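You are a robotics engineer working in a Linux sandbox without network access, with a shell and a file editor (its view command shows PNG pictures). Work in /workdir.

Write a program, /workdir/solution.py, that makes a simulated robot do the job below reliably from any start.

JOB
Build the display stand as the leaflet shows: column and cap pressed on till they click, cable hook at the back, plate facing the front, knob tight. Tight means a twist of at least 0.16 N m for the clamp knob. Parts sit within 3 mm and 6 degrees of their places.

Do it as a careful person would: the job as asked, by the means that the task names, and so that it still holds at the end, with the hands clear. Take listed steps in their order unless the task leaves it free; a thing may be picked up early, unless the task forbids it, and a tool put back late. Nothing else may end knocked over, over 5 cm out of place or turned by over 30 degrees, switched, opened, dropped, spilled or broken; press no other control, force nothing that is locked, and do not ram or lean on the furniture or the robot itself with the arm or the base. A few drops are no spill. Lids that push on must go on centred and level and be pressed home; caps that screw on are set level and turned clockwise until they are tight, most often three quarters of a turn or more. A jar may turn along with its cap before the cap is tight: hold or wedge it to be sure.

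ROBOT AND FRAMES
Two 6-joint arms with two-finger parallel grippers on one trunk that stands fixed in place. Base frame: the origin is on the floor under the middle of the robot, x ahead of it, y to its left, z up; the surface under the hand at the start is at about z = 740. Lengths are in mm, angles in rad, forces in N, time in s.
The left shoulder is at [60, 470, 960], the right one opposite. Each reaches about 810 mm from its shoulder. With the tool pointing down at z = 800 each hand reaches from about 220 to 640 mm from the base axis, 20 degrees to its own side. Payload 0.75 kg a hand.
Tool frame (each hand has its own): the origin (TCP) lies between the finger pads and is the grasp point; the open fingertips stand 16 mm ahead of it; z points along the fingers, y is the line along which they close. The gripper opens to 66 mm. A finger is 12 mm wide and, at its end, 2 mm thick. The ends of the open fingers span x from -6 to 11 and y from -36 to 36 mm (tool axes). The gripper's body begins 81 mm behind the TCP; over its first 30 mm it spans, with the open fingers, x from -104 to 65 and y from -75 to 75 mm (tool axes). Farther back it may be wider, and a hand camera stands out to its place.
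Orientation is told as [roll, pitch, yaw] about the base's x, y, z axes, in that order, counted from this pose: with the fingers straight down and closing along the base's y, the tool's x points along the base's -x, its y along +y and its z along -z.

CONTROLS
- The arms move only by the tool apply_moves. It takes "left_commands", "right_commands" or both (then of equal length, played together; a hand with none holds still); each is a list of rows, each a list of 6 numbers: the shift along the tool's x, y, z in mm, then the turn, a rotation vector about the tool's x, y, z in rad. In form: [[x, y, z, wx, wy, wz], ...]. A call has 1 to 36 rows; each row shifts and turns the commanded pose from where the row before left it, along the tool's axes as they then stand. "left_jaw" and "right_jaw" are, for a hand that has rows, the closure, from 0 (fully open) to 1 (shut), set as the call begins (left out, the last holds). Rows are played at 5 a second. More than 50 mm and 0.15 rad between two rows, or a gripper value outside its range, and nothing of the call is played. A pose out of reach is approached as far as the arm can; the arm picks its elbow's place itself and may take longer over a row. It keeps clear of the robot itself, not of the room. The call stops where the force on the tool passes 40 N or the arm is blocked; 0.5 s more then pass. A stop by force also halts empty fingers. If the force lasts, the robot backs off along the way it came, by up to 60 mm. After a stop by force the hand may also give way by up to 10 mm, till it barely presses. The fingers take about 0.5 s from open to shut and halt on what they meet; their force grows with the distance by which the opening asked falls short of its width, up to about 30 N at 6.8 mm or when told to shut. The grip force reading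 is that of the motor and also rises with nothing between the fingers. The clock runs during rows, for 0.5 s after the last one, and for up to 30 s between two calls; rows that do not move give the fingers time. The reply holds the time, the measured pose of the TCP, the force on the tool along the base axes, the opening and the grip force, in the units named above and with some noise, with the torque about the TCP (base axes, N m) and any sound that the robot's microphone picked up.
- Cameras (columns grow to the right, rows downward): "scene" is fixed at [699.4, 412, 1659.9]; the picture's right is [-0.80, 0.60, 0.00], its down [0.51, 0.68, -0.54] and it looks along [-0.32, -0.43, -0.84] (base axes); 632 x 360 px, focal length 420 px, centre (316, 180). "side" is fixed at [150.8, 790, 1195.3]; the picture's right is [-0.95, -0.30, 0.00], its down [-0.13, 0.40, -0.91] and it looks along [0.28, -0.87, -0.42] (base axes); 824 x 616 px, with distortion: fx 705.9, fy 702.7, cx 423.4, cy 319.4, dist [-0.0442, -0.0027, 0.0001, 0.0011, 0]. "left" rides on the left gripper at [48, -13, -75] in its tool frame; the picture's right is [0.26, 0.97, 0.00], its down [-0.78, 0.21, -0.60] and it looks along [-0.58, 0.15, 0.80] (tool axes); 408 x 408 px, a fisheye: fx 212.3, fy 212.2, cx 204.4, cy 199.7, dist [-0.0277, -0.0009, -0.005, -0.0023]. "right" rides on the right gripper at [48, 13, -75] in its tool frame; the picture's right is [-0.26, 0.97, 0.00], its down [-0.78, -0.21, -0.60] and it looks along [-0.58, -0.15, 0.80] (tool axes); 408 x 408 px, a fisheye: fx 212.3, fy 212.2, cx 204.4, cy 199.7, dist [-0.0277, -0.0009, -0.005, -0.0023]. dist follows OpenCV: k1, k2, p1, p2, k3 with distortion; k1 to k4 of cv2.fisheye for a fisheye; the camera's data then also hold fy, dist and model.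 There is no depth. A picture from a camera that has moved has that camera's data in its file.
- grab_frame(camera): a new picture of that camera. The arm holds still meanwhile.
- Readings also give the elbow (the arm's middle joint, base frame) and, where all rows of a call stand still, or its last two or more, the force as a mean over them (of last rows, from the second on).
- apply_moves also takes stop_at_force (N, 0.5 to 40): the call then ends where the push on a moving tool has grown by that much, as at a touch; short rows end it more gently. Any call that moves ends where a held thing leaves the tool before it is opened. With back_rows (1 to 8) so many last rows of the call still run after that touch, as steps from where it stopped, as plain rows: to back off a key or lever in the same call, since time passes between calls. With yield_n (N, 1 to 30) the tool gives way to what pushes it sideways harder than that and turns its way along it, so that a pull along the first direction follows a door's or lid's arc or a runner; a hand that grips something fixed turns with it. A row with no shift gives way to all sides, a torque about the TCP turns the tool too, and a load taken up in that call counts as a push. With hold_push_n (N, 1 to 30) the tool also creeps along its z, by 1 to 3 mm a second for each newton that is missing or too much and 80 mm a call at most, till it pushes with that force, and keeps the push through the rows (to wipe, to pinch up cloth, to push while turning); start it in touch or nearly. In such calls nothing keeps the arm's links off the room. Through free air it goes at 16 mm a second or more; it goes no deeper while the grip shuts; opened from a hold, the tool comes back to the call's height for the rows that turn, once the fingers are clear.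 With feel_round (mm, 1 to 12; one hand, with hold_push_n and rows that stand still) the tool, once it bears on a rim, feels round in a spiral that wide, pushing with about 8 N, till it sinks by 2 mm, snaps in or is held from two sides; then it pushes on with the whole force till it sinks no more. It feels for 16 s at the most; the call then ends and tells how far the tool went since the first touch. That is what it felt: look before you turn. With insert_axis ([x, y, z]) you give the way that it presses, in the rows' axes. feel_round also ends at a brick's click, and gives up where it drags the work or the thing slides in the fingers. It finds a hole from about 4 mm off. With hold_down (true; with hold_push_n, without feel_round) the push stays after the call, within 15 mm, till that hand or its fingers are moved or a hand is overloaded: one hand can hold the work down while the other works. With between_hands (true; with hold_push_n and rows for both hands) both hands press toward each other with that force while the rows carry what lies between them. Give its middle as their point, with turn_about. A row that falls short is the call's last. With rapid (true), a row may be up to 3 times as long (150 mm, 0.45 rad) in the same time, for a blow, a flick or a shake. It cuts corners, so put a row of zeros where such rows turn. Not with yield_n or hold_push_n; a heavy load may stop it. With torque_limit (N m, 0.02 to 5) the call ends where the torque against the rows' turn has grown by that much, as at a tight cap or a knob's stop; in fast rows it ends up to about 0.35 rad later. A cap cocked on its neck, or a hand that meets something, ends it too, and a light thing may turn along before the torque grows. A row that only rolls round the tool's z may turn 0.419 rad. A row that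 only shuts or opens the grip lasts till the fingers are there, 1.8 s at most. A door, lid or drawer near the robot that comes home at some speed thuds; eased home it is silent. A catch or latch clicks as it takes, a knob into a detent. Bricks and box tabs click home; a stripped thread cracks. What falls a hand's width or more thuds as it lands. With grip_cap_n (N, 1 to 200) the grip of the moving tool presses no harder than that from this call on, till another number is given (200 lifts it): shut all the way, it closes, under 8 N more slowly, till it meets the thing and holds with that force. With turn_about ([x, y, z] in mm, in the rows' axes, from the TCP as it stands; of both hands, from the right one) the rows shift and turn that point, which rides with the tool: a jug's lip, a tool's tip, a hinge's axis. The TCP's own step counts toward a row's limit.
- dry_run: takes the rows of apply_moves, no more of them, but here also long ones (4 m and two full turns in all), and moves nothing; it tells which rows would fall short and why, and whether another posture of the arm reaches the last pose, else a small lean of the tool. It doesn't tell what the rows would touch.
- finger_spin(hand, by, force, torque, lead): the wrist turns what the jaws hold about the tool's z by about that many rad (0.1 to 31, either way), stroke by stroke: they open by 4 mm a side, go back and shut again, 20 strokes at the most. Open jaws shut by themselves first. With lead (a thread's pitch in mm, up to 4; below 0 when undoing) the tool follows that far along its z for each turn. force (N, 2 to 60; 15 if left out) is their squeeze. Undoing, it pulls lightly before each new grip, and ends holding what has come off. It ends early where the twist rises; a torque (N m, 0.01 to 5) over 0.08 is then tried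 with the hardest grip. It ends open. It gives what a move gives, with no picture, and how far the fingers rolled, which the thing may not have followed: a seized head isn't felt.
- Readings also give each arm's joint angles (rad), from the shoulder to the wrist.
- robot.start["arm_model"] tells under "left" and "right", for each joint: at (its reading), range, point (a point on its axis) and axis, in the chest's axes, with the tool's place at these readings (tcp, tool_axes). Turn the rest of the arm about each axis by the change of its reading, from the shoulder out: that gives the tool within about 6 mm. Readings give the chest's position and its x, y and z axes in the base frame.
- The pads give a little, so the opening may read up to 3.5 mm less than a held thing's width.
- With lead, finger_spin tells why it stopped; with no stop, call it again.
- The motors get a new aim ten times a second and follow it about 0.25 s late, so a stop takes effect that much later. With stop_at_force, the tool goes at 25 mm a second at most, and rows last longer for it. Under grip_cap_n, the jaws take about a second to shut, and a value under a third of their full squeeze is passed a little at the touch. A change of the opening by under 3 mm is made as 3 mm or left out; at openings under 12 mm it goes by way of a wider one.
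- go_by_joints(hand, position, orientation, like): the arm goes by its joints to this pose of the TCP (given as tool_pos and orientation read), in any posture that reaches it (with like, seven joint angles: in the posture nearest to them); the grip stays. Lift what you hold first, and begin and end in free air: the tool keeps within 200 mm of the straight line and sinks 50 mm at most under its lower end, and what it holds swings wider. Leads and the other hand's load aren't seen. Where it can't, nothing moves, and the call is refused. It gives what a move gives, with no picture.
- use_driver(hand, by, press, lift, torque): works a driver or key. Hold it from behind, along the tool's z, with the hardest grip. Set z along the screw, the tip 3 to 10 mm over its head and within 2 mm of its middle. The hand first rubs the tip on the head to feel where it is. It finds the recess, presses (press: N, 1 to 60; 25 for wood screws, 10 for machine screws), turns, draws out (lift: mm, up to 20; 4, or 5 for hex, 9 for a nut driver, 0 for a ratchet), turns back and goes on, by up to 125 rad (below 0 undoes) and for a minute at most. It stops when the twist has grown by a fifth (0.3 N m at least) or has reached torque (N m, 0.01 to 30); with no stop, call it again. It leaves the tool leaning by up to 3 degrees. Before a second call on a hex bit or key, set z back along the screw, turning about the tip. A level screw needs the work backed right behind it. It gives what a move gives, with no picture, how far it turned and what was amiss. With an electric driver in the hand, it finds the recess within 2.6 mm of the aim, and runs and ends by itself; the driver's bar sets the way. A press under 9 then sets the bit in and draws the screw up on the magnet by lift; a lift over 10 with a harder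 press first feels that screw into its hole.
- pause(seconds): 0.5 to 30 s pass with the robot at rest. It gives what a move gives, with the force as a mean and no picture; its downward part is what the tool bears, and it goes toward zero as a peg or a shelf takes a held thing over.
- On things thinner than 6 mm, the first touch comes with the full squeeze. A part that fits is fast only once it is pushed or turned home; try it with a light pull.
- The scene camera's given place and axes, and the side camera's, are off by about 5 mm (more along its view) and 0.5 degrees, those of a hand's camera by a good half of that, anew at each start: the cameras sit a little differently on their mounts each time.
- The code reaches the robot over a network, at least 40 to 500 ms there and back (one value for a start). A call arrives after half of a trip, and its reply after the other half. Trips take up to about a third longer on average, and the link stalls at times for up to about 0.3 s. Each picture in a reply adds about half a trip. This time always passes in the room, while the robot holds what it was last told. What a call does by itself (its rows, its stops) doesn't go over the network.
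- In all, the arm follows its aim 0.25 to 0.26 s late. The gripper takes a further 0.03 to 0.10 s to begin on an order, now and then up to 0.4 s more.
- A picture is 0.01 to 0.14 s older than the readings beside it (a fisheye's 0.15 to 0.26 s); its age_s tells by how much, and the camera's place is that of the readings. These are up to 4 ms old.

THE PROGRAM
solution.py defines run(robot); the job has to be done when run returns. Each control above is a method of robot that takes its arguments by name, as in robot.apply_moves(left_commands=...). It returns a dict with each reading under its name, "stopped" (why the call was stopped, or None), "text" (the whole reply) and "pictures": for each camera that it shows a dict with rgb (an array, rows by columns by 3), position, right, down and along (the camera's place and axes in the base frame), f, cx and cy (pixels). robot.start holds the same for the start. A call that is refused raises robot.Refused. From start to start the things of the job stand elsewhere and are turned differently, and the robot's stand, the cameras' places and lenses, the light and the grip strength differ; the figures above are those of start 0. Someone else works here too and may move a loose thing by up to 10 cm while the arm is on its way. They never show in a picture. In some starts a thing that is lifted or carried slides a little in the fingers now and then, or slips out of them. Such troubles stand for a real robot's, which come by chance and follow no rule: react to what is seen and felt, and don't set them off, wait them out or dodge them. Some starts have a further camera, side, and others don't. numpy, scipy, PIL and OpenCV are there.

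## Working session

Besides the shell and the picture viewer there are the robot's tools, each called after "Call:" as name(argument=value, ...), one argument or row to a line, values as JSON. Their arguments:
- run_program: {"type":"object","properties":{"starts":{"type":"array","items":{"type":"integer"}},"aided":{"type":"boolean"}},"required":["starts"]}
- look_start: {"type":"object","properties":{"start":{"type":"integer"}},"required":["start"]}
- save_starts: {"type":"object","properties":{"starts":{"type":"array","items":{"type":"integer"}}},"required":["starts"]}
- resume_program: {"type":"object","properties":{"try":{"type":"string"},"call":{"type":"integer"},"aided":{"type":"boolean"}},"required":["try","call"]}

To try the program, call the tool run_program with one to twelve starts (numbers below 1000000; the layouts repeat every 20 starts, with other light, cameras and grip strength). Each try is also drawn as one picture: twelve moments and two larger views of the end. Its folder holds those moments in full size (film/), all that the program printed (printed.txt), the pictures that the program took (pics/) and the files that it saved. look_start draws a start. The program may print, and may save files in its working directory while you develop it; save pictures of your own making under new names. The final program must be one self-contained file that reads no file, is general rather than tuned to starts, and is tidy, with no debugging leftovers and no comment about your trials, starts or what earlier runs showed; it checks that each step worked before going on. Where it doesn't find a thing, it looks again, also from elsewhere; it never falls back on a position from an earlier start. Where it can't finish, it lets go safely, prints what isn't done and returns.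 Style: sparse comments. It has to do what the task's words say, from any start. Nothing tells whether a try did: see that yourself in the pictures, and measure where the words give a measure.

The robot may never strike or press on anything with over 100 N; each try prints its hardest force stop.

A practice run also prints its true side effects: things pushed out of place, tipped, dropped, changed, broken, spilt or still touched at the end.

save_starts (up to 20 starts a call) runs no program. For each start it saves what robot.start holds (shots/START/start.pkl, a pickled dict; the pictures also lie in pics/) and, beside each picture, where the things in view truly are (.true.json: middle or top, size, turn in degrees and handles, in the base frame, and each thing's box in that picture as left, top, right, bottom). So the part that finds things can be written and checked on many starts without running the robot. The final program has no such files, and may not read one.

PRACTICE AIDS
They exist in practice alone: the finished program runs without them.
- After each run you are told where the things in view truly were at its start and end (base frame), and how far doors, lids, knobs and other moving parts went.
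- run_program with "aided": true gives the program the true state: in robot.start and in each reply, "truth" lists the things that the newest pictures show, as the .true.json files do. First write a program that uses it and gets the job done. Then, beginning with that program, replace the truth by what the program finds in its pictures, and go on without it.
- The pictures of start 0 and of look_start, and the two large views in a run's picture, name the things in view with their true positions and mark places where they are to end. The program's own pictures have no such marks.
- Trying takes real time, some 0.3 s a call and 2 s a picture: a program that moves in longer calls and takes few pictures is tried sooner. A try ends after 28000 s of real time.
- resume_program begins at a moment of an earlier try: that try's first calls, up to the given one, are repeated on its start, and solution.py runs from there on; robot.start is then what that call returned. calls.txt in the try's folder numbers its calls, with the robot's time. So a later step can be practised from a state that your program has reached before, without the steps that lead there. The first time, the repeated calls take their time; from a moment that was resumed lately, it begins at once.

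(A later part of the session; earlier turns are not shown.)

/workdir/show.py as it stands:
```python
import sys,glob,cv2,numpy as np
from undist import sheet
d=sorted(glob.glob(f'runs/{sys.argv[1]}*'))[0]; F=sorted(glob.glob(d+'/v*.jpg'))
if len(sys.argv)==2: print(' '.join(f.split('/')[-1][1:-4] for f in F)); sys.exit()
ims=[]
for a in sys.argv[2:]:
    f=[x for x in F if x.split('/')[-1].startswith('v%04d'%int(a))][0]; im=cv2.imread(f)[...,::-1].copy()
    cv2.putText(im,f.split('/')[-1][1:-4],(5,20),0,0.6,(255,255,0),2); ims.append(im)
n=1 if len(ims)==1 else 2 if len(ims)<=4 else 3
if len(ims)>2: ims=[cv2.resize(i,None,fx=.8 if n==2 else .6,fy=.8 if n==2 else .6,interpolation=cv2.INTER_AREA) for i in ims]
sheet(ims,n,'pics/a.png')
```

```bash
cd /workdir && cat runs/024_start2/printed.txt | cut -c1-170; ls runs/024_start2 | grep -v '^v' | head -40
```

```text
[26]   find ['foot'] 12 views; missing []
[26]   find ['arm', 'plate', 'knob', 'clip', 'boot', 'cap'] 12 views; missing []
[26]   find ['washer', 'spacer', 'spacer', 'column'] 12 views; missing []
[26] == near real 191 sim 50
[26]   drag (496.4,-145.5,748.0 y179.6 t0.0) (488.3,-96.2,748.0 y-158.8 t0.0)
[26]   reach right foot at (496.4,-145.5,748.0 y179.6 t0.0) tilt 0 q [0.65 0.86 1.11 0.02 1.14 0.68] true[445.0, -140.0, 776.0] y-180 t0 mine[ 441. -145.  776.]
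[28]     refit foot 0.44 moved [-0.3 -0.0 -0.1 0.0 0.0 -0.1]
[30]     refit foot 0.56 moved [0.3 -0.4 -0.2 -0.1 -0.1 1.3]
[31]     settle 1.8 in 1 calls [-0.8 0.6 3.1 0.5 -0.0 0.2]
[32]     settle 1.2 in 0 calls [-0.5 -0.9 0.9 0.5 0.4 0.1]
[34]     exert 4 d [ 4.1 -8.7 -0.9] F [-3.9, -8.7, -2.4]
[35]     exert 6 d [ 1.3 -3.  -0.5] F [0.9, -8.6, -1.9]
[36]     exert 6 d [-3.8  1.4 -0.5] F [-5.4, -11.3, -1.9]
[37]     exert 5 d [ 0.1 -2.5 -0.4] F [-4.0, -7.2, -0.4]
[38]     exert 5 d [ 1.2 -5.7 -0.4] F [-5.0, -9.5, -0.2]
[39]     exert 6 d [ 1.1 -4.6 -0.5] F [-5.2, -12.6, -0.3]
[40]     exert 7 d [ 1.1 -4.3 -0.5] F [1.6, -7.7, 0.3]
[41]     exert 7 d [ 1.1 -4.2 -0.5] F [-3.7, -11.2, -0.7]
[42]     exert 8 d [ 1.3 -4.1 -0.5] F [-4.1, -13.3, 0.6]
[43]     exert 8 d [ 1.4 -3.6 -0.5] F [1.6, -9.3, 1.7]
[44]     exert 9 d [ 1.  -3.  -0.5] F [-0.4, -11.7, 0.5]
[49]     refit foot 0.48 moved [0.4 -2.9 -0.1 0.0 -0.0 -0.8]
[49]   dragged (486.7,-97.4,747.9 y-159.7 t0.0) true[438.0, -111.0, 776.0] y-159 t0 mine[ 435. -116.  776.]
[49] == near real 360 sim 109
[49] == column real 365 sim 109
[49]   reach left column at (642.6,137.8,766.1 y118.2 t90.3) tilt 38 q [ 0.87  0.96  1.15 -0.81  0.91 -1.45] true[551.0, 108.0, 766.0] y-54 t90 mine[549. 103. 766.]
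[52]     refit column 0.52 moved [-1.0 0.4 -2.2 1.1 -0.4 -0.0]
[54]     refit column 0.54 moved [-0.5 -0.2 -1.5 -0.1 -0.7 -1.1]
[55]     settle 2.0 in 1 calls [-0.8 -1.7 -0.0 0.4 -0.2 0.1]
[56]     settle 1.0 in 0 calls [-1.2 0.2 -0.0 0.0 -0.4 0.2]
[59]     refit column 0.75 moved [2.5 -0.4 4.4 -0.2 1.0 -0.9]
[59]   picked width 35.5 off [0.4 0.1 -6.4 0.6 -0.7 0.6]
[59] == column real 429 sim 137
[59]   install column left low 0 entry 42 tilt 52
[61]     refit column 0.71 moved [-0.1 0.0 -0.0 0.0 0.2 -0.0]
[61]     refit foot 0.85 moved [-0.2 -0.3 -0.0 -0.0 0.0 -0.2]
[61]      on seat [4.6 -0.0 50.2 0.3 -0.9 0.3]
[64]     settle 4.2 in 3 calls [5.5 0.8 2.8 -0.1 0.8 -0.1]
[65]     refit column 0.71 moved [-0.3 0.0 -0.0 0.0 0.2 -0.0]
[65]     refit foot 0.87 moved [-0.7 -0.7 -0.0 -0.0 0.0 -0.1]
[65]      on seat [2.6 -0.2 40.3 0.1 -0.5 0.2]
[68]     settle 4.4 in 3 calls [5.8 -0.6 3.5 0.4 0.7 -0.3]
[69]     refit column 0.71 moved [-0.2 -0.1 0.1 -0.0 0.1 -0.0]
[69]     refit foot 0.88 moved [0.2 -0.3 0.0 0.0 -0.0 0.1]
[69]      on seat [2.5 0.8 39.6 0.4 -0.6 -0.2]
[72]     settle 3.9 in 3 calls [5.4 0.2 3.7 0.1 0.8 0.1]
Trouble: the column cannot be brought over its place.
[74] == column real 530 sim 163
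[74]   install column left low 0 entry 42 tilt 51
[76]     refit column 0.72 moved [-1.9 -0.1 0.0 -0.1 1.0 -0.0]
[76]     refit foot 0.88 moved [-0.1 -0.2 0.0 0.0 -0.0 0.1]
[76]      on seat [-1.0 0.0 55.6 0.0 0.7 -0.3]
[79]     settle 3.1 in 3 calls [1.4 -1.0 -0.0 0.4 0.8 0.1]
[80]     refit column 0.72 moved [-0.2 -0.1 -0.1 -0.0 0.1 0.0]
[80]     refit foot 0.84 moved [0.0 0.0 0.0 0.0 0.0 0.0]
[80]      on seat [2.7 0.9 45.2 0.2 -0.7 -0.2]
[83]     settle 2.3 in 3 calls [3.1 -0.3 3.1 0.1 0.1 0.0]
[85]     refit column 0.71 moved [0.5 0.2 0.0 0.1 -0.2 0.0]
[85]      on seat [1.1 0.1 30.6 0.1 -0.6 -0.2]
[87]     exert 10 d [ 1.1 -0.5  2.1] F [-2.8, 3.0, 13.2]
[88]     exert 15 d [ 1.3 -0.4  1.8] F [-0.9, 1.7, 18.3]
[89]    >> heard: snap
[89]     exert 19 d [0.4 0.2 0. ] F [-5.2, 8.9, 26.6]
[93] == column real 670 sim 190
[96]     seen on post column 0.67 (0.0,0.0,15.1 y0.1 t0.1) true[490.0, -92.0, 862.0] y21 t0 mine[486. -97. 863.]
The column is on.
[96] == boot real 698 sim 199
[96]   reach left boot at (532.6,24.5,747.9 y179.7 t0.0) tilt 53 q [ 0.53  1.09  1.04  1.13  0.84 -1.79] true[535.0, 30.0, 758.0] y-180 t0 mine[533.  24. 758.]
[99]     refit boot 0.71 moved [-0.3 0.1 0.1 -0.0 0.0 -0.3]
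[101]     refit boot 0.63 moved [-0.0 0.3 0.1 -0.0 -0.0 0.2]
[101]     settle 1.9 in 0 calls [-1.7 1.4 -0.1 -0.2 -0.2 0.1]
[104]     settle 1.1 in 2 calls [-1.7 0.1 -0.3 0.1 0.1 -0.0]
[107]     refit boot 0.59 moved [-0.2 -0.4 0.9 -0.8 0.2 0.8]
[107]   picked width 53.3 off [1.5 0.1 -0.3 -0.8 0.8 -0.3]
[107] == boot real 773 sim 222
[107]   install boot left low 60 entry 200 tilt 53
[109]     refit boot 0.59 moved [-0.1 -0.3 0.1 -0.3 0.1 0.1]
[109]     refit foot 0.81 moved [-0.3 -0.2 0.1 0.0 0.0 -0.1]
[109]      on seat [-1.8 -1.3 212.5 -0.7 -0.1 0.1]
[111]     settle 1.2 in 2 calls [0.6 1.1 0.3 -0.3 0.1 0.0]
[113]    >> the left tool went since the first touch: [0.4, -2.2, -5.3]
[113]    >> stopped in row 2 (left hand): it sank and bears again, or is held from two sides; the commanded pose is now the measured one
[114]     refit boot 0.70 moved [0.1 -1.3 -8.5 -9.0 0.1 0.1]
[114]      on seat [-0.1 2.8 181.9 -7.2 0.0 0.4]
[118] == boot real 923 sim 256
[121]     seen on post boot 0.34 (-0.1,0.0,180.3 y-0.1 t0.6) true[498.0, -112.0, 947.0] y-159 t74 mine[487. -96. 953.]
[121]   reach right boot at (486.7,-96.3,943.1 y-159.4 t0.5) tilt 15 q [ 0.77  0.58  1.06 -0.09  1.22  0.45] true[498.0, -112.0, 947.0] y-159 t74 mine[487. -96. 953.]
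[123]     refit foot 0.89 moved [0.2 0.2 0.0 0.0 0.0 -0.1]
[125]     refit foot 0.93 moved [0.0 -0.0 -0.0 -0.0 -0.0 -0.0]
[125]     settle 1.1 in 0 calls [0.8 0.7 -0.3 0.2 0.2 -0.1]
[128]     settle 0.7 in 2 calls [0.2 -0.0 1.4 0.3 -0.1 -0.1]
Trouble: the fingers did not shut on the boot.
[132] == boot real 1004 sim 287
[134]     seen on post boot 0.00 (-0.1,0.0,180.4 y-0.1 t0.6) true[498.0, -112.0, 947.0] y-159 t73 mine[487. -97. 953.]
The boot is on.
[134] == clip real 1013 sim 289
[134]   reach right clip at (287.6,-78.5,747.0 y62.1 t12.5) tilt 11 q [ 1.14  0.67  1.6  -0.22  0.9  -2.9 ] true[283.0, -87.0, 752.0] y61 t13 mine[280. -91. 752.]
[137]     refit clip 0.70 moved [-0.0 -0.0 0.3 -0.1 0.3 0.0]
[139]     refit clip 0.66 moved [-0.3 0.2 0.1 0.0 0.2 0.0]
[142]     settle 1.7 in 3 calls [1.0 1.3 0.2 -0.5 0.1 0.2]
[146]     settle 4.3 in 3 calls [-1.8 3.3 2.4 -0.3 -0.6 0.4]
Trouble: the fingers did not shut on the clip.
[150] == clip real 1088 sim 319
[150]   reach right clip at (287.3,-78.7,747.3 y62.1 t12.4) tilt 11 q [ 1.13  0.67  1.59 -0.22  0.91 -2.9 ] true[283.0, -87.0, 752.0] y61 t13 mine[279. -91. 753.]
[152]     refit clip 0.00 moved [0.0 0.0 0.0 0.0 0.0 0.0]
Trouble: the clip is not where it was.
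[154]     refit clip 0.00 moved [0.0 0.0 0.0 0.0 0.0 0.0]
[179]   find ['clip'] 12 views; missing []
[179] == clip real 1240 sim 377
Trouble: neither hand can get at the clip.
STOPPED: too many troubles
calls.txt
ck_0026_near.pkl
ck_0049_column.pkl
ck_0049_near.pkl
ck_0059_column.pkl
ck_0074_column.pkl
ck_0093_column.pkl
ck_0096_boot.pkl
ck_0107_boot.pkl
ck_0118_boot.pkl
ck_0132_boot.pkl
ck_0134_clip.pkl
ck_0150_clip.pkl
ck_0179_clip.pkl
film
film.png
pics
printed.txt
solution.py
```

```bash
cd /workdir && cat runs/024_start16/printed.txt | cut -c1-170 | grep -v "settle\|refit foot 0.[89]"
```

```text
[26]   find ['foot'] 12 views; missing []
[26]   find ['arm', 'plate', 'knob', 'clip', 'boot', 'cap'] 12 views; missing []
[26]   find ['washer', 'spacer', 'spacer', 'column'] 12 views; missing []
[26] == near real 186 sim 50
[26]   drag (437.4,-80.6,748.1 y80.6 t0.1) (361.7,-106.5,748.1 y54.5 t0.0)
[26]   reach right foot at (437.4,-80.6,748.1 y80.6 t0.1) tilt 0 q [ 0.81  0.87  1.1  -0.    1.14 -0.61] true[451.0, -25.0, 776.0] y81 t0 mine[446. -26. 776.]
[28]     refit foot 0.76 moved [0.4 0.2 -0.1 -0.0 -0.1 -0.1]
[30]     refit foot 0.79 moved [-0.1 0.1 -0.1 -0.0 -0.0 -0.0]
[33]     exert 4 d [ 3.8  1.1 -1.1] F [12.9, 8.6, 0.2]
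[34]     exert 4 d [ 4.6  2.  -1.2] F [13.1, 8.9, -0.5]
[35]     exert 5 d [ 3.4  2.3 -1.1] F [14.0, 11.5, 0.3]
[36]     exert 6 d [ 2.4  1.7 -1. ] F [13.2, 9.8, -0.1]
[37]     exert 6 d [ 1.   2.2 -1. ] F [12.5, 10.1, -0.3]
[38]     exert 6 d [ 1.9  3.1 -1.1] F [13.9, 10.8, -0.6]
[39]     exert 6 d [ 0.7  2.9 -1. ] F [10.8, 11.1, -0.1]
[40]     exert 6 d [ 1.3  1.9 -0.9] F [11.9, 10.1, -0.3]
[41]     exert 6 d [ 2.9  2.4 -1. ] F [12.6, 10.8, -0.2]
[46]     refit foot 0.75 moved [1.3 0.3 0.0 0.0 0.0 0.3]
[46]   dragged (365.2,-102.4,748.0 y55.6 t0.0) true[401.0, -56.0, 776.0] y56 t0 mine[396. -57. 776.]
[46] == near real 352 sim 106
[46] == column real 358 sim 106
[46]   reach left column at (536.5,228.8,748.1 y179.2 t0.0) tilt 30 q [ 0.55  0.45  1.66 -0.42  0.6   0.86] true[540.0, 230.0, 848.0] y-180 t0 mine[536. 229. 848.]
[49]     refit column 0.62 moved [0.3 -0.0 -0.1 -0.0 -0.1 0.3]
[51]     refit column 0.74 moved [-0.1 -0.1 0.0 -0.0 0.0 0.3]
[57]     refit column 0.79 moved [-1.1 -0.1 -1.0 -0.0 0.4 0.2]
[57]   picked width 35.6 off [-1.1 0.1 -0.8 -0.1 -0.7 -0.1]
[57] == column real 417 sim 133
[57]   install column left low 0 entry 42 tilt 29
[59]     refit column 0.70 moved [0.1 0.1 -0.1 0.0 -0.0 0.1]
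[59]      on seat [-0.3 -0.9 51.0 -0.4 -0.6 0.0]
[63]     refit column 0.69 moved [-0.4 0.2 -0.1 0.1 0.2 0.1]
[63]      on seat [1.1 -2.0 38.0 -0.3 -0.5 0.1]
[67]     refit column 0.68 moved [-0.7 0.3 -0.1 0.1 0.3 0.0]
[67]      on seat [1.4 -2.3 38.4 -0.4 -0.4 0.0]
Trouble: the column cannot be brought over its place.
[72] == column real 531 sim 158
[72]   install column left low 0 entry 42 tilt 29
[74]     refit column 0.68 moved [-0.3 0.1 -0.1 0.1 0.1 0.0]
[74]      on seat [0.5 -1.4 50.1 -0.4 -0.5 0.1]
[78]     refit column 0.69 moved [-0.7 0.1 -0.1 0.0 0.3 0.1]
[78]      on seat [1.5 -2.1 38.7 -0.4 -0.4 0.3]
[82]     refit column 0.68 moved [-1.3 0.2 -0.1 0.1 0.6 0.0]
[82]      on seat [1.2 -2.0 38.4 -0.4 -0.2 -0.2]
Trouble: the column cannot be brought over its place.
[87] == column real 646 sim 179
[87]   install column left low 0 entry 42 tilt 28
[89]     refit column 0.68 moved [-1.6 0.1 -0.2 0.1 0.8 0.0]
[89]      on seat [-0.6 -3.6 47.9 -0.7 0.0 0.1]
[93]     refit column 0.69 moved [-0.6 0.0 -0.0 0.0 0.2 0.0]
[93]      on seat [1.1 -1.7 39.8 -0.3 -0.4 0.1]
[97]     refit column 0.66 moved [-0.6 0.0 -0.1 0.0 0.3 -0.0]
[97]      on seat [1.7 -1.9 39.6 -0.5 -0.9 0.1]
Trouble: the column cannot be brought over its place.
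[102] == column real 754 sim 200
[102]   install column left low 0 entry 42 tilt 26
[104]     refit column 0.67 moved [-0.5 0.0 -0.1 0.0 0.2 -0.0]
[104]      on seat [2.6 -1.2 42.4 -0.7 -1.0 -0.1]
[109]     refit column 0.68 moved [-0.2 -0.0 -0.0 0.0 0.1 0.0]
[109]      on seat [-1.1 -0.4 32.1 -0.1 0.2 0.0]
[111]     exert 10 d [ 0.7 -1.1 -1.6] F [1.7, -3.5, 14.9]
[112]     exert 15 d [ 0.5 -1.1 -1.6] F [-1.7, 1.9, 20.7]
[113]     exert 19 d [ 0.5 -1.1 -1.7] F [-0.4, -0.3, 25.9]
[114]    >> heard: snap
[114]     exert 22 d [ 0.3 -0.8 -2.7] F [-2.1, 5.9, 26.2]
[118] == column real 862 sim 222
[120]     seen on post column 0.71 (0.0,0.0,13.6 y-0.0 t0.0) true[370.0, -101.0, 862.0] y-215 t0 mine[ 366. -103.  862.]
The column is on.
[120] == boot real 871 sim 225
[120]   reach left boot at (531.2,128.7,748.0 y179.6 t0.0) tilt 37 q [ 0.76  0.8   1.49 -0.89  0.52  1.49] true[535.0, 130.0, 758.0] y-180 t0 mine[531. 129. 758.]
[122]     refit boot 0.64 moved [0.1 -0.2 -0.1 0.1 -0.0 0.2]
[124]     refit boot 0.56 moved [-0.6 0.2 0.0 -0.0 0.0 0.3]
[134]     refit boot 0.53 moved [-1.8 -0.1 0.9 -0.1 -0.2 -0.3]
[134]   picked width 54.0 off [-1.3 0.0 0.3 -0.0 0.1 0.4]
[134] == boot real 950 sim 247
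[134]   install boot left low 84 entry 200 tilt 37
[136]     refit boot 0.55 moved [-0.1 0.0 -0.1 0.0 -0.1 -0.0]
[136]      on seat [-0.4 -1.0 206.4 -0.9 -0.8 0.0]
[141]     refit boot 0.53 moved [0.1 -0.0 -0.0 -0.0 0.0 -0.0]
[141]      on seat [-0.3 0.2 185.9 -0.4 -0.3 0.1]
[145] == boot real 1031 sim 270
[148]     seen on post boot 0.59 (-0.0,0.0,-0.2 y-0.1 t0.3) true[370.0, -102.0, 772.0] y-215 t0 mine[ 365. -103.  772.]
The boot is on.
[148] == clip real 1053 sim 280
[148]   reach left clip at (420.8,129.2,747.9 y179.9 t0.1) tilt 0 q [0.73 0.75 1.42 0.05 0.94 0.73] true[439.0, 130.0, 755.0] y-180 t0 mine[435. 129. 755.]
[151]     refit clip 0.70 moved [-0.3 0.3 0.2 0.0 0.2 -0.3]
[153]     refit clip 0.66 moved [0.3 -0.1 -0.0 -0.0 0.0 -0.1]
[157]     refit clip 0.64 moved [0.9 0.1 0.3 -0.1 -0.2 -0.0]
[157]   picked width 45.8 off [0.6 0.1 0.0 -0.2 0.2 0.2]
[157] == clip real 1111 sim 301
[157]   put (442.4,100.3,748.0 y45.0 t0.0)
[159]     refit clip 0.62 moved [-0.0 0.0 0.2 0.1 0.3 0.1]
[164] == clip real 1160 sim 318
[164]   reach right clip at (442.5,100.7,748.1 y45.0 t0.0) tilt 30 q [ 1.02  1.16  0.71 -0.16  0.74  0.31] true[436.0, 92.0, 799.0] y46 t0 mine[433.  91. 755.]
[167]     refit clip 0.71 moved [0.1 0.1 -0.1 -0.0 -0.0 0.1]
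[169]     refit clip 0.65 moved [-0.6 -0.2 -0.2 0.0 -0.0 0.1]
[176]     refit clip 0.51 moved [0.7 -0.1 0.0 0.0 -0.6 0.1]
[176]   picked width 45.8 off [1.4 -0.1 1.9 -0.1 -0.6 0.0]
[176] == clip real 1223 sim 343
[176]   install clip right low 59 entry 180 tilt 29
[178]     refit clip 0.56 moved [0.7 0.1 -1.5 0.3 -2.6 -0.0]
[178]      on seat [-4.0 1.6 194.3 0.6 -2.4 -0.3]
[182]     refit clip 0.53 moved [-0.1 -0.0 -0.1 -0.0 -0.1 -0.0]
[182]      on seat [-5.1 0.2 183.0 -0.3 1.1 -0.6]
[186]     refit clip 0.55 moved [-0.0 -0.0 -0.0 -0.1 -0.1 -0.1]
[186]      on seat [-1.4 1.4 184.1 0.3 0.7 -0.6]
[190]     refit clip 0.53 moved [0.0 -0.0 -0.1 0.0 0.3 -0.0]
[190]      on seat [-0.8 -0.2 169.8 -0.0 0.4 -0.0]
[194] == clip real 1359 sim 377
[196]     seen on post clip 0.67 (-0.2,0.3,19.6 y-0.4 t0.1) true[362.0, -112.0, 789.0] y55 t0 mine[ 357. -114.  789.]
The clip is on.
[196] == spacer real 1367 sim 379
[196]   reach left spacer at (284.4,261.1,746.2 y-126.6 t11.7) tilt 32 q [ 0.37  0.35  2.38  1.04  0.65 -2.77] true[284.0, 262.0, 764.0] y-36 t12 mine[281. 261. 763.]
[199]     refit spacer 0.68 moved [0.6 0.2 -0.5 -0.0 -0.1 -0.1]
[201]     refit spacer 0.55 moved [0.5 0.4 -0.2 0.1 0.2 -0.1]
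[205]     refit spacer 0.54 moved [-1.5 0.2 1.5 -0.2 2.1 0.6]
[205]   picked width 44.0 off [0.1 0.0 -0.4 -0.1 1.9 -0.5]
[205] == spacer real 1434 sim 401
[205]   install spacer left low 36 entry 166 tilt 40
[207]     refit spacer 0.58 moved [0.3 0.0 -0.1 -0.1 -0.5 -0.0]
[207]      on seat [2.9 1.6 176.7 0.3 -0.4 0.1]
[211]    >> the left tool went since the first touch: [1.0, 0.0, -50.4]
[212]     refit spacer 0.64 moved [0.5 0.2 1.1 0.5 -3.1 -0.2]
[212]      on seat [0.4 0.5 87.6 1.2 -0.9 -0.5]
[216] == spacer real 1606 sim 434
[218]     seen on post spacer 0.58 (-0.1,0.1,34.0 y-0.2 t0.5) true[370.0, -102.0, 813.0] y55 t0 mine[ 365. -102.  814.]
The spacer is on.
[218] == spacer real 1624 sim 438
[218]   reach left spacer at (392.4,218.4,747.9 y-164.1 t0.1) tilt 38 q [ 0.92  0.5   2.09 -1.14  0.63  2.21] true[396.0, 219.0, 765.0] y-164 t0 mine[392. 218. 765.]
[220]     refit spacer 0.78 moved [-0.6 0.3 -0.0 0.0 -0.0 -0.1]
[222]     refit spacer 0.62 moved [-0.4 -0.3 0.1 0.0 -0.0 -0.3]
[231]     refit spacer 0.58 moved [-0.5 -0.0 0.3 -0.1 0.2 0.2]
[231]   picked width 44.0 off [-0.7 0.1 -0.4 -0.3 -0.5 0.1]
[231] == spacer real 1700 sim 462
[231]   install spacer left low 0 entry 131 tilt 37
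[233]     refit spacer 0.60 moved [1.8 0.0 -0.1 -0.0 -1.0 0.0]
[233]      on seat [2.6 2.0 139.5 0.1 -1.5 -0.1]
[238]     refit spacer 0.53 moved [-0.1 -0.0 -0.0 -0.1 0.2 0.0]
[238]      on seat [1.0 -0.7 117.5 -0.3 -0.1 -0.1]
[242] == spacer real 1801 sim 487
[244]     seen on post spacer 0.68 (0.2,0.1,68.6 y-0.4 t0.4) true[371.0, -102.0, 848.0] y-215 t0 mine[ 365. -103.  848.]
The spacer is on.
[244] == arm real 1813 sim 490
[244]   reach right arm at (353.1,-280.6,747.8 y81.8 t0.1) tilt 7 q [ 0.61  0.4   2.07  0.18  0.55 -0.98] true[363.0, -250.0, 787.0] y82 t0 mine[ 357. -251.  787.]
[247]     refit arm 0.67 moved [-0.1 0.4 0.3 -0.1 0.0 -0.1]
[249]     refit arm 0.62 moved [0.1 -0.3 0.0 -0.1 -0.0 0.1]
[254]     refit arm 0.63 moved [0.3 -0.1 0.1 -0.0 -0.2 0.2]
[254]   picked width 25.3 off [1.3 -0.1 -0.4 -0.0 0.1 -0.2]
[254] == arm real 1873 sim 513
[254]   install arm right low 12 entry 96 tilt 8
[256]     refit arm 0.59 moved [-0.0 -0.0 0.0 -0.1 -0.0 0.0]
[256]     refit foot 0.67 moved [-2.4 -1.6 0.2 0.1 0.1 0.1]
[256]      on seat [-0.5 3.3 109.0 -0.7 0.3 0.1]
[261]     refit arm 0.53 moved [-0.1 0.0 0.0 0.0 0.3 -0.0]
[261]      on seat [0.3 2.0 90.0 0.1 -0.3 0.1]
[265] == arm real 1990 sim 539
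[267]     seen on post arm 0.70 (0.3,0.4,103.0 y0.0 t1.0) true[387.0, -77.0, 905.0] y55 t2 mine[383. -79. 904.]
The arm is on.
[267] == washer real 2001 sim 543
[267]   reach right washer at (529.4,-327.9,753.3 y-178.7 t1.0) tilt 7 q [ 0.31  0.69  1.57 -0.03  0.74  0.29] true[535.0, -325.0, 758.0] y-180 t0 mine[ 529. -328.  756.]
[269]     refit washer 0.64 moved [-0.7 0.1 0.3 0.4 1.1 0.0]
[271]     refit washer 0.61 moved [-0.2 -0.4 -0.0 -0.0 -0.6 -0.0]
[278]     refit washer 0.68 moved [0.6 0.2 1.2 0.0 -0.3 0.1]
[278]   picked width 24.8 off [1.5 -0.1 -0.7 0.1 0.4 -0.5]
[278] == washer real 2059 sim 566
[278]   install washer right low 0 entry 45 tilt 7
[280]     refit washer 0.74 moved [-0.0 0.0 0.0 -0.0 0.2 -0.1]
[280]      on seat [3.1 0.3 59.5 0.2 0.3 0.0]
[285]    >> the right tool went since the first touch: [0.0, 1.2, -38.3]
[285]    >> stopped in row 2 (right hand): it sank and bears again, or is held from two sides; the commanded pose is now the measured one
[286]     refit washer 0.68 moved [0.7 -0.1 0.6 -0.3 1.7 -0.3]
[286]      on seat [-0.8 0.0 6.6 -0.5 1.7 -0.4]
[290] == washer real 2167 sim 595
[292]     seen on post washer 0.63 (70.1,-0.1,37.3 y0.0 t0.1) true[411.0, -43.0, 902.0] y-127 t2 mine[406. -45. 904.]
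[292]   reach right washer at (405.5,-45.4,901.6 y55.8 t1.2) tilt 6 q [ 0.89  0.66  1.08  0.02  1.26 -0.1 ] true[411.0, -43.0, 902.0] y-127 t2 mine[406. -45. 904.]
[302] == washer real 2222 sim 616
[304]     seen on post washer 0.49 (70.0,0.2,41.6 y-0.0 t0.1) true[411.0, -43.0, 902.0] y-127 t2 mine[405. -45. 909.]
[304]   reach right washer at (405.1,-45.0,906.6 y55.0 t0.5) tilt 7 q [ 0.89  0.64  1.08  0.01  1.27 -0.08] true[411.0, -43.0, 902.0] y-127 t2 mine[405. -45. 909.]
Trouble: the fingers did not shut on the washer.
[314] == washer real 2271 sim 637
[316]     seen on post washer 0.57 (70.1,0.1,37.4 y-0.0 t0.1) true[410.0, -43.0, 902.0] y-126 t2 mine[405. -46. 906.]
[316]   reach right washer at (404.9,-45.9,903.7 y55.6 t1.0) tilt 8 q [ 0.88  0.63  1.13  0.03  1.22 -0.11] true[410.0, -43.0, 902.0] y-126 t2 mine[405. -46. 906.]
[327] == washer real 2329 sim 660
[329]     seen on post washer 0.64 (70.0,-0.0,36.9 y0.0 t0.0) true[410.0, -43.0, 902.0] y-126 t2 mine[405. -45. 904.]
[329]   reach right washer at (405.2,-45.2,901.7 y55.9 t1.3) tilt 7 q [ 0.89  0.65  1.09  0.03  1.25 -0.11] true[410.0, -43.0, 902.0] y-126 t2 mine[405. -45. 904.]
[341] == washer real 2393 sim 684
[343]     seen on post washer 0.66 (70.1,0.1,37.0 y-0.0 t0.1) true[410.0, -43.0, 902.0] y-126 t2 mine[405. -45. 904.]
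[343]   reach right washer at (405.1,-44.6,901.1 y55.8 t2.8) tilt 7 q [ 0.89  0.65  1.08  0.02  1.26 -0.1 ] true[410.0, -43.0, 902.0] y-126 t2 mine[405. -45. 904.]
[347]     refit foot 0.77 moved [0.9 -0.2 0.3 -0.0 0.1 0.2]
[353] == washer real 2448 sim 702
[355]     seen on post washer 0.58 (70.0,-0.0,40.1 y0.0 t0.0) true[410.0, -43.0, 902.0] y-126 t2 mine[405. -46. 907.]
[355]   reach right washer at (405.4,-46.2,904.3 y55.1 t7.8) tilt 10 q [ 0.89  0.64  1.09  0.02  1.26 -0.11] true[410.0, -43.0, 902.0] y-126 t2 mine[405. -46. 907.]
[357]     refit foot 0.55 moved [2.6 0.8 0.1 0.0 0.0 0.2]
[359]     refit foot 0.00 moved [0.0 0.0 0.0 0.0 0.0 -0.0]
Trouble: the foot is not where it was.
STOPPED: too many troubles
```

```bash
cd /workdir && python3 show.py 024_start2 109 114 121 134 137 139
```

```text
(no output)
```

View /workdir/pics/a.png

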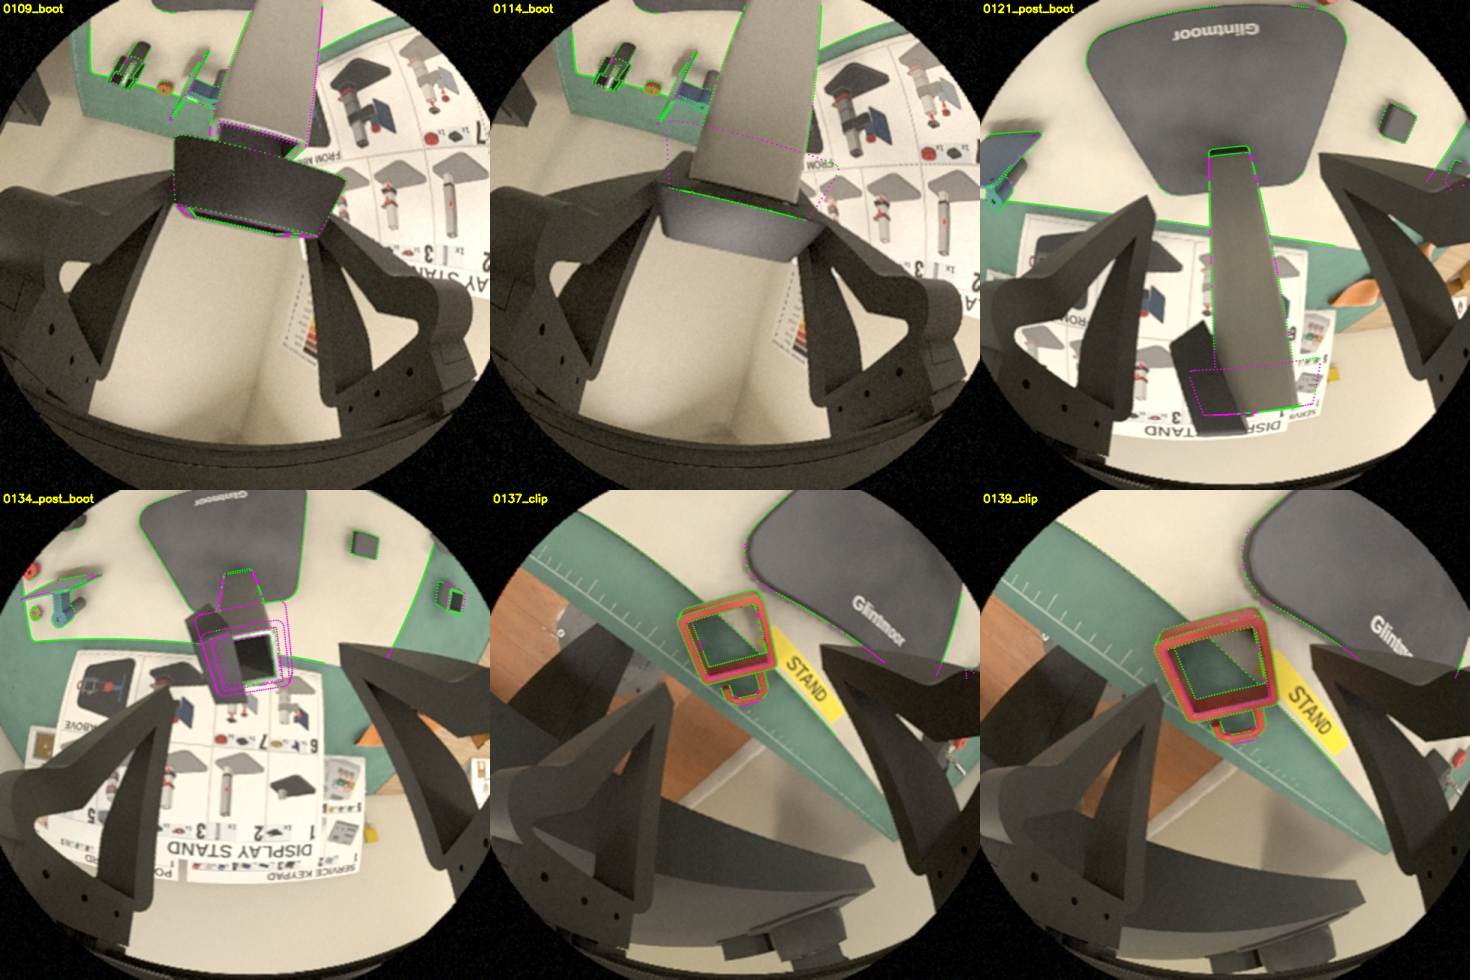

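```bash
cd /workdir && ls -la runs/024_start2/ck_0107* && ls runs/024_start2/pics | sed -n 1,200p | tr '\n' ' ' | cut -c1-1500; echo; sed -n 105,118p runs/024_start2/calls.txt | cut -c1-200; cat undist.py | head -40; cat src/shape.py
```

```text
-rw-r--r-- 1 agent agent 926368 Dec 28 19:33 runs/024_start2/ck_0107_boot.pkl
000_left.json 000_left.png 000_right.json 000_right.png 000_scene.json 000_scene.png 000_side.json 000_side.png 005_left.json 005_left.png 008_left.json 008_left.png 010_left.json 010_left.png 013_left.json 013_left.png 015_left.json 015_left.png 018_left.json 018_left.png 020_right.json 020_right.png 023_right.json 023_right.png 025_right.json 025_right.png 028_right.json 028_right.png 030_right.json 030_right.png 033_right.json 033_right.png 036_right.json 036_right.png 038_right.json 038_right.png 061_right.json 061_right.png 066_left.json 066_left.png 068_left.json 068_left.png 074_left.json 074_left.png 077_left.json 077_left.png 081_left.json 081_left.png 086_left.json 086_left.png 094_left.json 094_left.png 098_left.json 098_left.png 104_left.json 104_left.png 117_right.json 117_right.png 121_left.json 121_left.png 123_left.json 123_left.png 130_left.json 130_left.png 132_left.json 132_left.png 138_left.json 138_left.png 147_right.json 147_right.png 149_right.json 149_right.png 151_right.json 151_right.png 161_right.json 161_right.png 165_right.json 165_right.png 167_right.json 167_right.png 181_right.json 181_right.png 183_right.json 183_right.png 187_left.json 187_left.png 189_left.json 189_left.png 191_left.json 191_left.png 193_left.json 193_left.png 196_left.json 196_left.png 198_left.json 198_left.png 200_right.json 200_right.png 202_right.json 202_right.png 204_right.json 204_right.png 206_right.json 206_right.png 209_right.json 209_right.png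 211_right.json 211_

105 220.1 s apply_moves
106 222.3 s apply_moves
107 222.3 s grab_frame
108 228.4 s apply_moves
109 228.5 s grab_frame
110 231.1 s apply_moves
111 232.2 s apply_moves
112 234.0 s apply_moves
113 242.9 s apply_moves
114 243.0 s grab_frame
115 248.4 s apply_moves
116 251.4 s apply_moves
117 252.8 s apply_moves
118 255.6 s apply_moves
import numpy as np, cv2, json
def load(p):
    c=json.load(open(p[:-4]+'.json')); c['rgb']=cv2.imread(p)[...,::-1].copy()
    for k in('position','right','down','along'): c[k]=np.array(c[k])
    return c
def proj(c,P):
    d=P-c['position']; x=d@c['right']; y=d@c['down']; z=d@c['along']
    if c.get('model')=='fisheye':
        r=np.hypot(x,y)+1e-9; t=np.arctan2(r,z); k=c['dist']; t2=t*t
        td=t*(1+t2*(k[0]+t2*(k[1]+t2*(k[2]+t2*k[3]))))
        return np.stack([c['cx']+c['f']*td*x/r,c['cy']+c['fy']*td*y/r],-1)
    x=x/z;y=y/z
    if 'dist' in c:
        k=c['dist'];r2=x*x+y*y;s=1+k[0]*r2+k[1]*r2*r2
        x,y=x*s+2*k[2]*x*y+k[3]*(r2+2*x*x),y*s+k[2]*(r2+2*y*y)+2*k[3]*x*y
    return np.stack([c['cx']+c['f']*x,c['cy']+c.get('fy',c['f'])*y],-1)
def plane(c,o,u,v,w,h,s):
    X,Y=np.meshgrid(np.arange(w*s)/s,np.arange(h*s)/s)
    uv=proj(c,np.array(o)+X[...,None]*np.array(u)+Y[...,None]*np.array(v)).astype(np.float32)
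    return cv2.remap(c['rgb'],uv[...,0],uv[...,1],cv2.INTER_CUBIC)
def unproj(c,uv):
    uv=np.array(uv,float); x=(uv[...,0]-c['cx'])/c['f']; y=(uv[...,1]-c['cy'])/c.get('fy',c['f'])
    if c.get('model')=='fisheye':
        td=np.hypot(x,y)+1e-9; t=td.copy(); k=c['dist']
        for _ in range(10):
            t2=t*t; t=td/(1+t2*(k[0]+t2*(k[1]+t2*(k[2]+t2*k[3]))))
        d=np.stack([np.sin(t)*x/td,np.sin(t)*y/td,np.cos(t)],-1)
    else: d=np.stack([x,y,x*0+1],-1)
    return d@np.array([c['right'],c['down'],c['along']])
def zoom(c,uv,half=0.4,n=400,gamma=1.0):
    a=unproj(c,uv); a/=np.linalg.norm(a); r=np.cross(a,[0,0,1.]) if abs(a[2])<0.995 else -c['right']; r=r-a*(r@a); r/=np.linalg.norm(r); d=np.cross(a,r)
    X,Y=np.meshgrid(np.linspace(-half,half,n),np.linspace(-half,half,n))
    m=proj(c,c['position']+100*(a+X[...,None]*r+Y[...,None]*d)).astype(np.float32)
    im=cv2.remap(c['rgb'],m[...,0],m[...,1],cv2.INTER_CUBIC)
    return (255*(im/255.)**gamma).astype(np.uint8)
def sheet(ims,n,name):
    ims=list(ims)
    while len(ims)%n: ims.append(ims[0]*0)
    cv2.imwrite(name,np.vstack([np.hstack(ims[i:i+n]) for i in range(0,len(ims),n)])[...,::-1])
# Shapes

def rect(x0, x1, y0, y1, r=0.0):
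    e = 1e-3
    return np.array([[x1 - r + e, y0 + r], [x1 - r + e, y1 - r + e], [x0 + r, y1 - r + e], [x0 + r, y0 + r]])


def square(size, r=0.0):
    return rect(-size / 2, size / 2, -size / 2, size / 2, r)


def planes_of(points):
    return np.unique(ConvexHull(points).equations.round(4), axis=0)


def lift(xy, z):
    xy = np.asarray(xy, float)
    return np.concatenate([xy, np.full(xy.shape[:-1] + (1,), float(z))], -1)


def side_normals(core):
    d = unit(np.roll(core, -1, 0) - core)
    return np.c_[d[:, 1], -d[:, 0]]


def corner_arcs(core, count):
    """For each corner of a polygon, outward directions that sweep round it."""
    n = side_normals(core)
    a1 = np.arctan2(n[:, 1], n[:, 0])
    a0 = np.roll(a1, 1)
    a = a0[:, None] + ((a1 - a0) % (2 * np.pi))[:, None] * np.asarray(count)
    return np.stack([np.cos(a), np.sin(a)], -1)


class Shape:
    """Convex pieces (some with a bore) and points along their rounded edges."""

    def __init__(self, step=1.5):
        self.step = step
        self.pieces, self.corners, self.rows = [], [], []

    def solid(self, points, bore=None):
        self.pieces.append((planes_of(points), bore))
        self.corners.append(np.asarray(points, float))

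    def edge(self, a, b, n1, n2, radius=0.0, weight=1.0):
        a, b = np.asarray(a, float), np.asarray(b, float)
        length = np.linalg.norm(b - a)
        count = int(round(length / self.step))
        for f in (np.arange(count) + 0.5) / max(count, 1):
            self.rows.append(np.r_[a + f * (b - a), (b - a) / length, unit(n1), unit(n2), radius, weight])

    def rim(self, core, r, z, up, slope, fillet, weight, inward=False, frame=np.eye(4), painted=False):
        normals = side_normals(core)
        spots = []
        for a, b, n in zip(core, np.roll(core, -1, 0), normals):
            count = int(round(np.linalg.norm(b - a) / self.step))
            spots += [(a + (b - a) * (i + 0.5) / count + r * n, n) for i in range(count)]
        count = int(round(r * np.pi / 2 / self.step))
        if count:
            for c, arc in zip(core, corner_arcs(core, (np.arange(count) + 0.5) / count)):
                spots += [(c + r * n, n) for n in arc]
        for p, n in spots:
            side = unit(lift(-n if inward else n, slope))
            top = unit(side + 0.05 * UP) if painted else up * UP
            a = lift(p, z) - fillet * (side + top) / (1 + side @ top)
            R = frame[:3, :3]
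            self.rows.append(np.r_[apply(frame, a), R @ [-n[1], n[0], 0], R @ side, R @ top, fillet, weight])

    def prism(self, core, r, z0, z1, taper=0.0, fillet=0.7, bore=None, rims=(1.0, 1.0), sides=1.0, frame=np.eye(4)):
        """A polygon grown by r, between two heights; its top is narrower by taper on each side."""
        normals = side_normals(core)
        before = np.roll(normals, 1, 0)
        round_one = np.ptp(core, axis=0).max() < 0.1
        top = core if round_one else core - taper * (normals + before) / (1 + dot(normals, before))[:, None]
        r_top = r - taper if round_one else r
        slope = taper / (z1 - z0)
        arcs = corner_arcs(core, np.linspace(0, 1, 5 if r > 5 else 3))
        points = np.concatenate([lift(core[:, None] + r * arcs, z0), lift(top[:, None] + r_top * arcs, z1)])
        hole = None
        if bore is not None:
            around = (bore[0][:, None] + bore[1] * corner_arcs(bore[0], np.linspace(0, 1, 4))).reshape(-1, 2)
            hole = planes_of(apply(frame, np.r_[lift(around, z0 - 50), lift(around, z1 + 50)]))
        self.solid(apply(frame, points.reshape(-1, 3)), hole)
        for ring, radius, z, up, weight in ((core, r, z0, -1, rims[0]), (top, r_top, z1, 1, rims[1])):
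            if weight:
                self.rim(ring, radius, z, up, slope, fillet, weight, frame=frame)
                if bore is not None:
                    self.rim(bore[0], bore[1], z, up, 0.0, min(fillet, 0.5), weight, True, frame)
        if sides:
            R = frame[:3, :3]
            for a, b, n1, n2 in zip(core, top, before, normals):
                self.edge(apply(frame, lift(a, z0 + fillet)), apply(frame, lift(b, z1 - fillet)),
                          R @ lift(n1, slope), R @ lift(n2, slope), (r + r_top) / 2, sides)

    def wire(self, path, radius):
        path = np.asarray(path, float)
        for a, b in zip(path, path[1:]):
            out, up = unit(np.cross(b - a, [0, 0, 1])), np.array([0, 0, 1.0])
            for n1, n2 in ((out, up), (up, -out), (-out, -up), (-up, out)):
                self.edge(a, b, n1, n2, radius)
            self.solid([end + 0.9 * radius * n for end in (a, b) for n in (out, up, -out, -up)])

    def box(self, x0, x1, y0, y1, z0, z1):
        self.solid(list(itertools.product((x0, x1), (y0, y1), (z0, z1))))

    def done(self):
        E = np.array(self.rows).reshape(-1, 14)
        n1, n2, r = E[:, 6:9], E[:, 9:12], E[:, 12:13]
        buried = [self.distance(E[:, :3] + a * (r + 0.4) - 0.3 * b) < 0 for a, b in ((n1, n2), (n2, n1))]
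        E = E[~buried[0] & ~buried[1]]
        self.axis, self.along, self.n1, self.n2 = E[:, 0:3], E[:, 3:6], E[:, 6:9], E[:, 9:12]
        self.radius, self.weight = E[:, 12], E[:, 13]
        self.points = np.concatenate(self.corners)
        self.centre, self.half = (self.points.min(0) + self.points.max(0)) / 2, np.ptp(self.points, axis=0) / 2
        self.reach = np.linalg.norm(self.points - self.centre, axis=1).max()
        return self

    def blocked(self, P, eye, margin=0.0):
        """Which of the straight lines from the points P to the eye pass through this shape."""
        hit = np.zeros(len(P), bool)
        margin = np.reshape(margin, (-1, 1))
        for planes, bore in self.pieces:
            t0, t1 = span(planes, P, eye, margin)
            inside = t0 < t1
            if bore is not None and inside.any():
                s0, s1 = span(bore, P, eye, -margin)
                inside &= (t0 < s0) | (t1 > s1)
            hit |= inside
        return hit

    def distance(self, P):
        """Roughly how far the points lie outside the shape."""
        best = np.full(P.shape[:-1], np.inf)
        for planes, bore in self.pieces:
            d = (P @ planes[:, :3].T + planes[:, 3]).max(-1)
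            if bore is not None:
                d = np.maximum(d, -(P @ bore[:, :3].T + bore[:, 3]).max(-1))
            best = np.minimum(best, d)
        return best

    def skin(self, spacing):
        """Points spread over the surface."""
        spots = []
        for corners in self.corners:
            for a, b, c in corners[ConvexHull(corners).simplices]:
                n = int(max(norm(a - b), norm(b - c), norm(c - a)) / (0.6 * spacing)) + 1
                i, j = np.triu_indices(n + 1)
                spots.append(a + np.outer(i, b - a) / n + np.outer(j - i, c - a) / n)
        spots = np.concatenate([self.points] + spots)
        return spots[np.unique(np.floor(spots / spacing), axis=0, return_index=True)[1]]

    def outline(self, eye, stride=1):
        """The edge points seen from the eye: place, direction, outward side, weight, whether a contour."""
        k = slice(stride // 2, None, stride)
        a, t, n1, n2, r, w = self.axis[k], self.along[k], self.n1[k], self.n2[k], self.radius[k], self.weight[k]
        v = eye - a
        front1, front2 = dot(n1, v) > r, dot(n2, v) > r
        contour = front1 != front2
        keep = contour | (front1 & front2 & (r < 1.6))
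        a, t, n1, n2, r, w, v, contour = (x[keep] for x in (a, t, n1, n2, r, w, v, contour))
        v = v - dot(v, t)[:, None] * t
        sine = np.clip(r / (np.linalg.norm(v, axis=1) + 1e-9), 0, 1)[:, None]
        m = unit(np.cross(t, v))
        m *= np.sign(dot(m, n1 + n2))[:, None]
        m = np.where(contour[:, None], m * np.sqrt(1 - sine ** 2) + unit(v) * sine, unit(n1 + n2))
        p = a + r[:, None] * m
        keep = ~self.blocked(p + m * (0.25 + 0.45 * np.minimum(r, 1.6))[:, None], eye)
        return p[keep], t[keep], m[keep], w[keep], contour[keep]


def span(planes, P, eye, margin):
    start = P @ planes[:, :3].T + planes[:, 3] - margin
    rate = (eye - P) @ planes[:, :3].T
    rate = np.where(np.abs(rate) < 1e-9, 1e-9, rate)
    t = -start / rate
    return np.where(rate < 0, t, 0).max(1).clip(0, None), np.where(rate > 0, t, 1).min(1).clip(None, 1)
```

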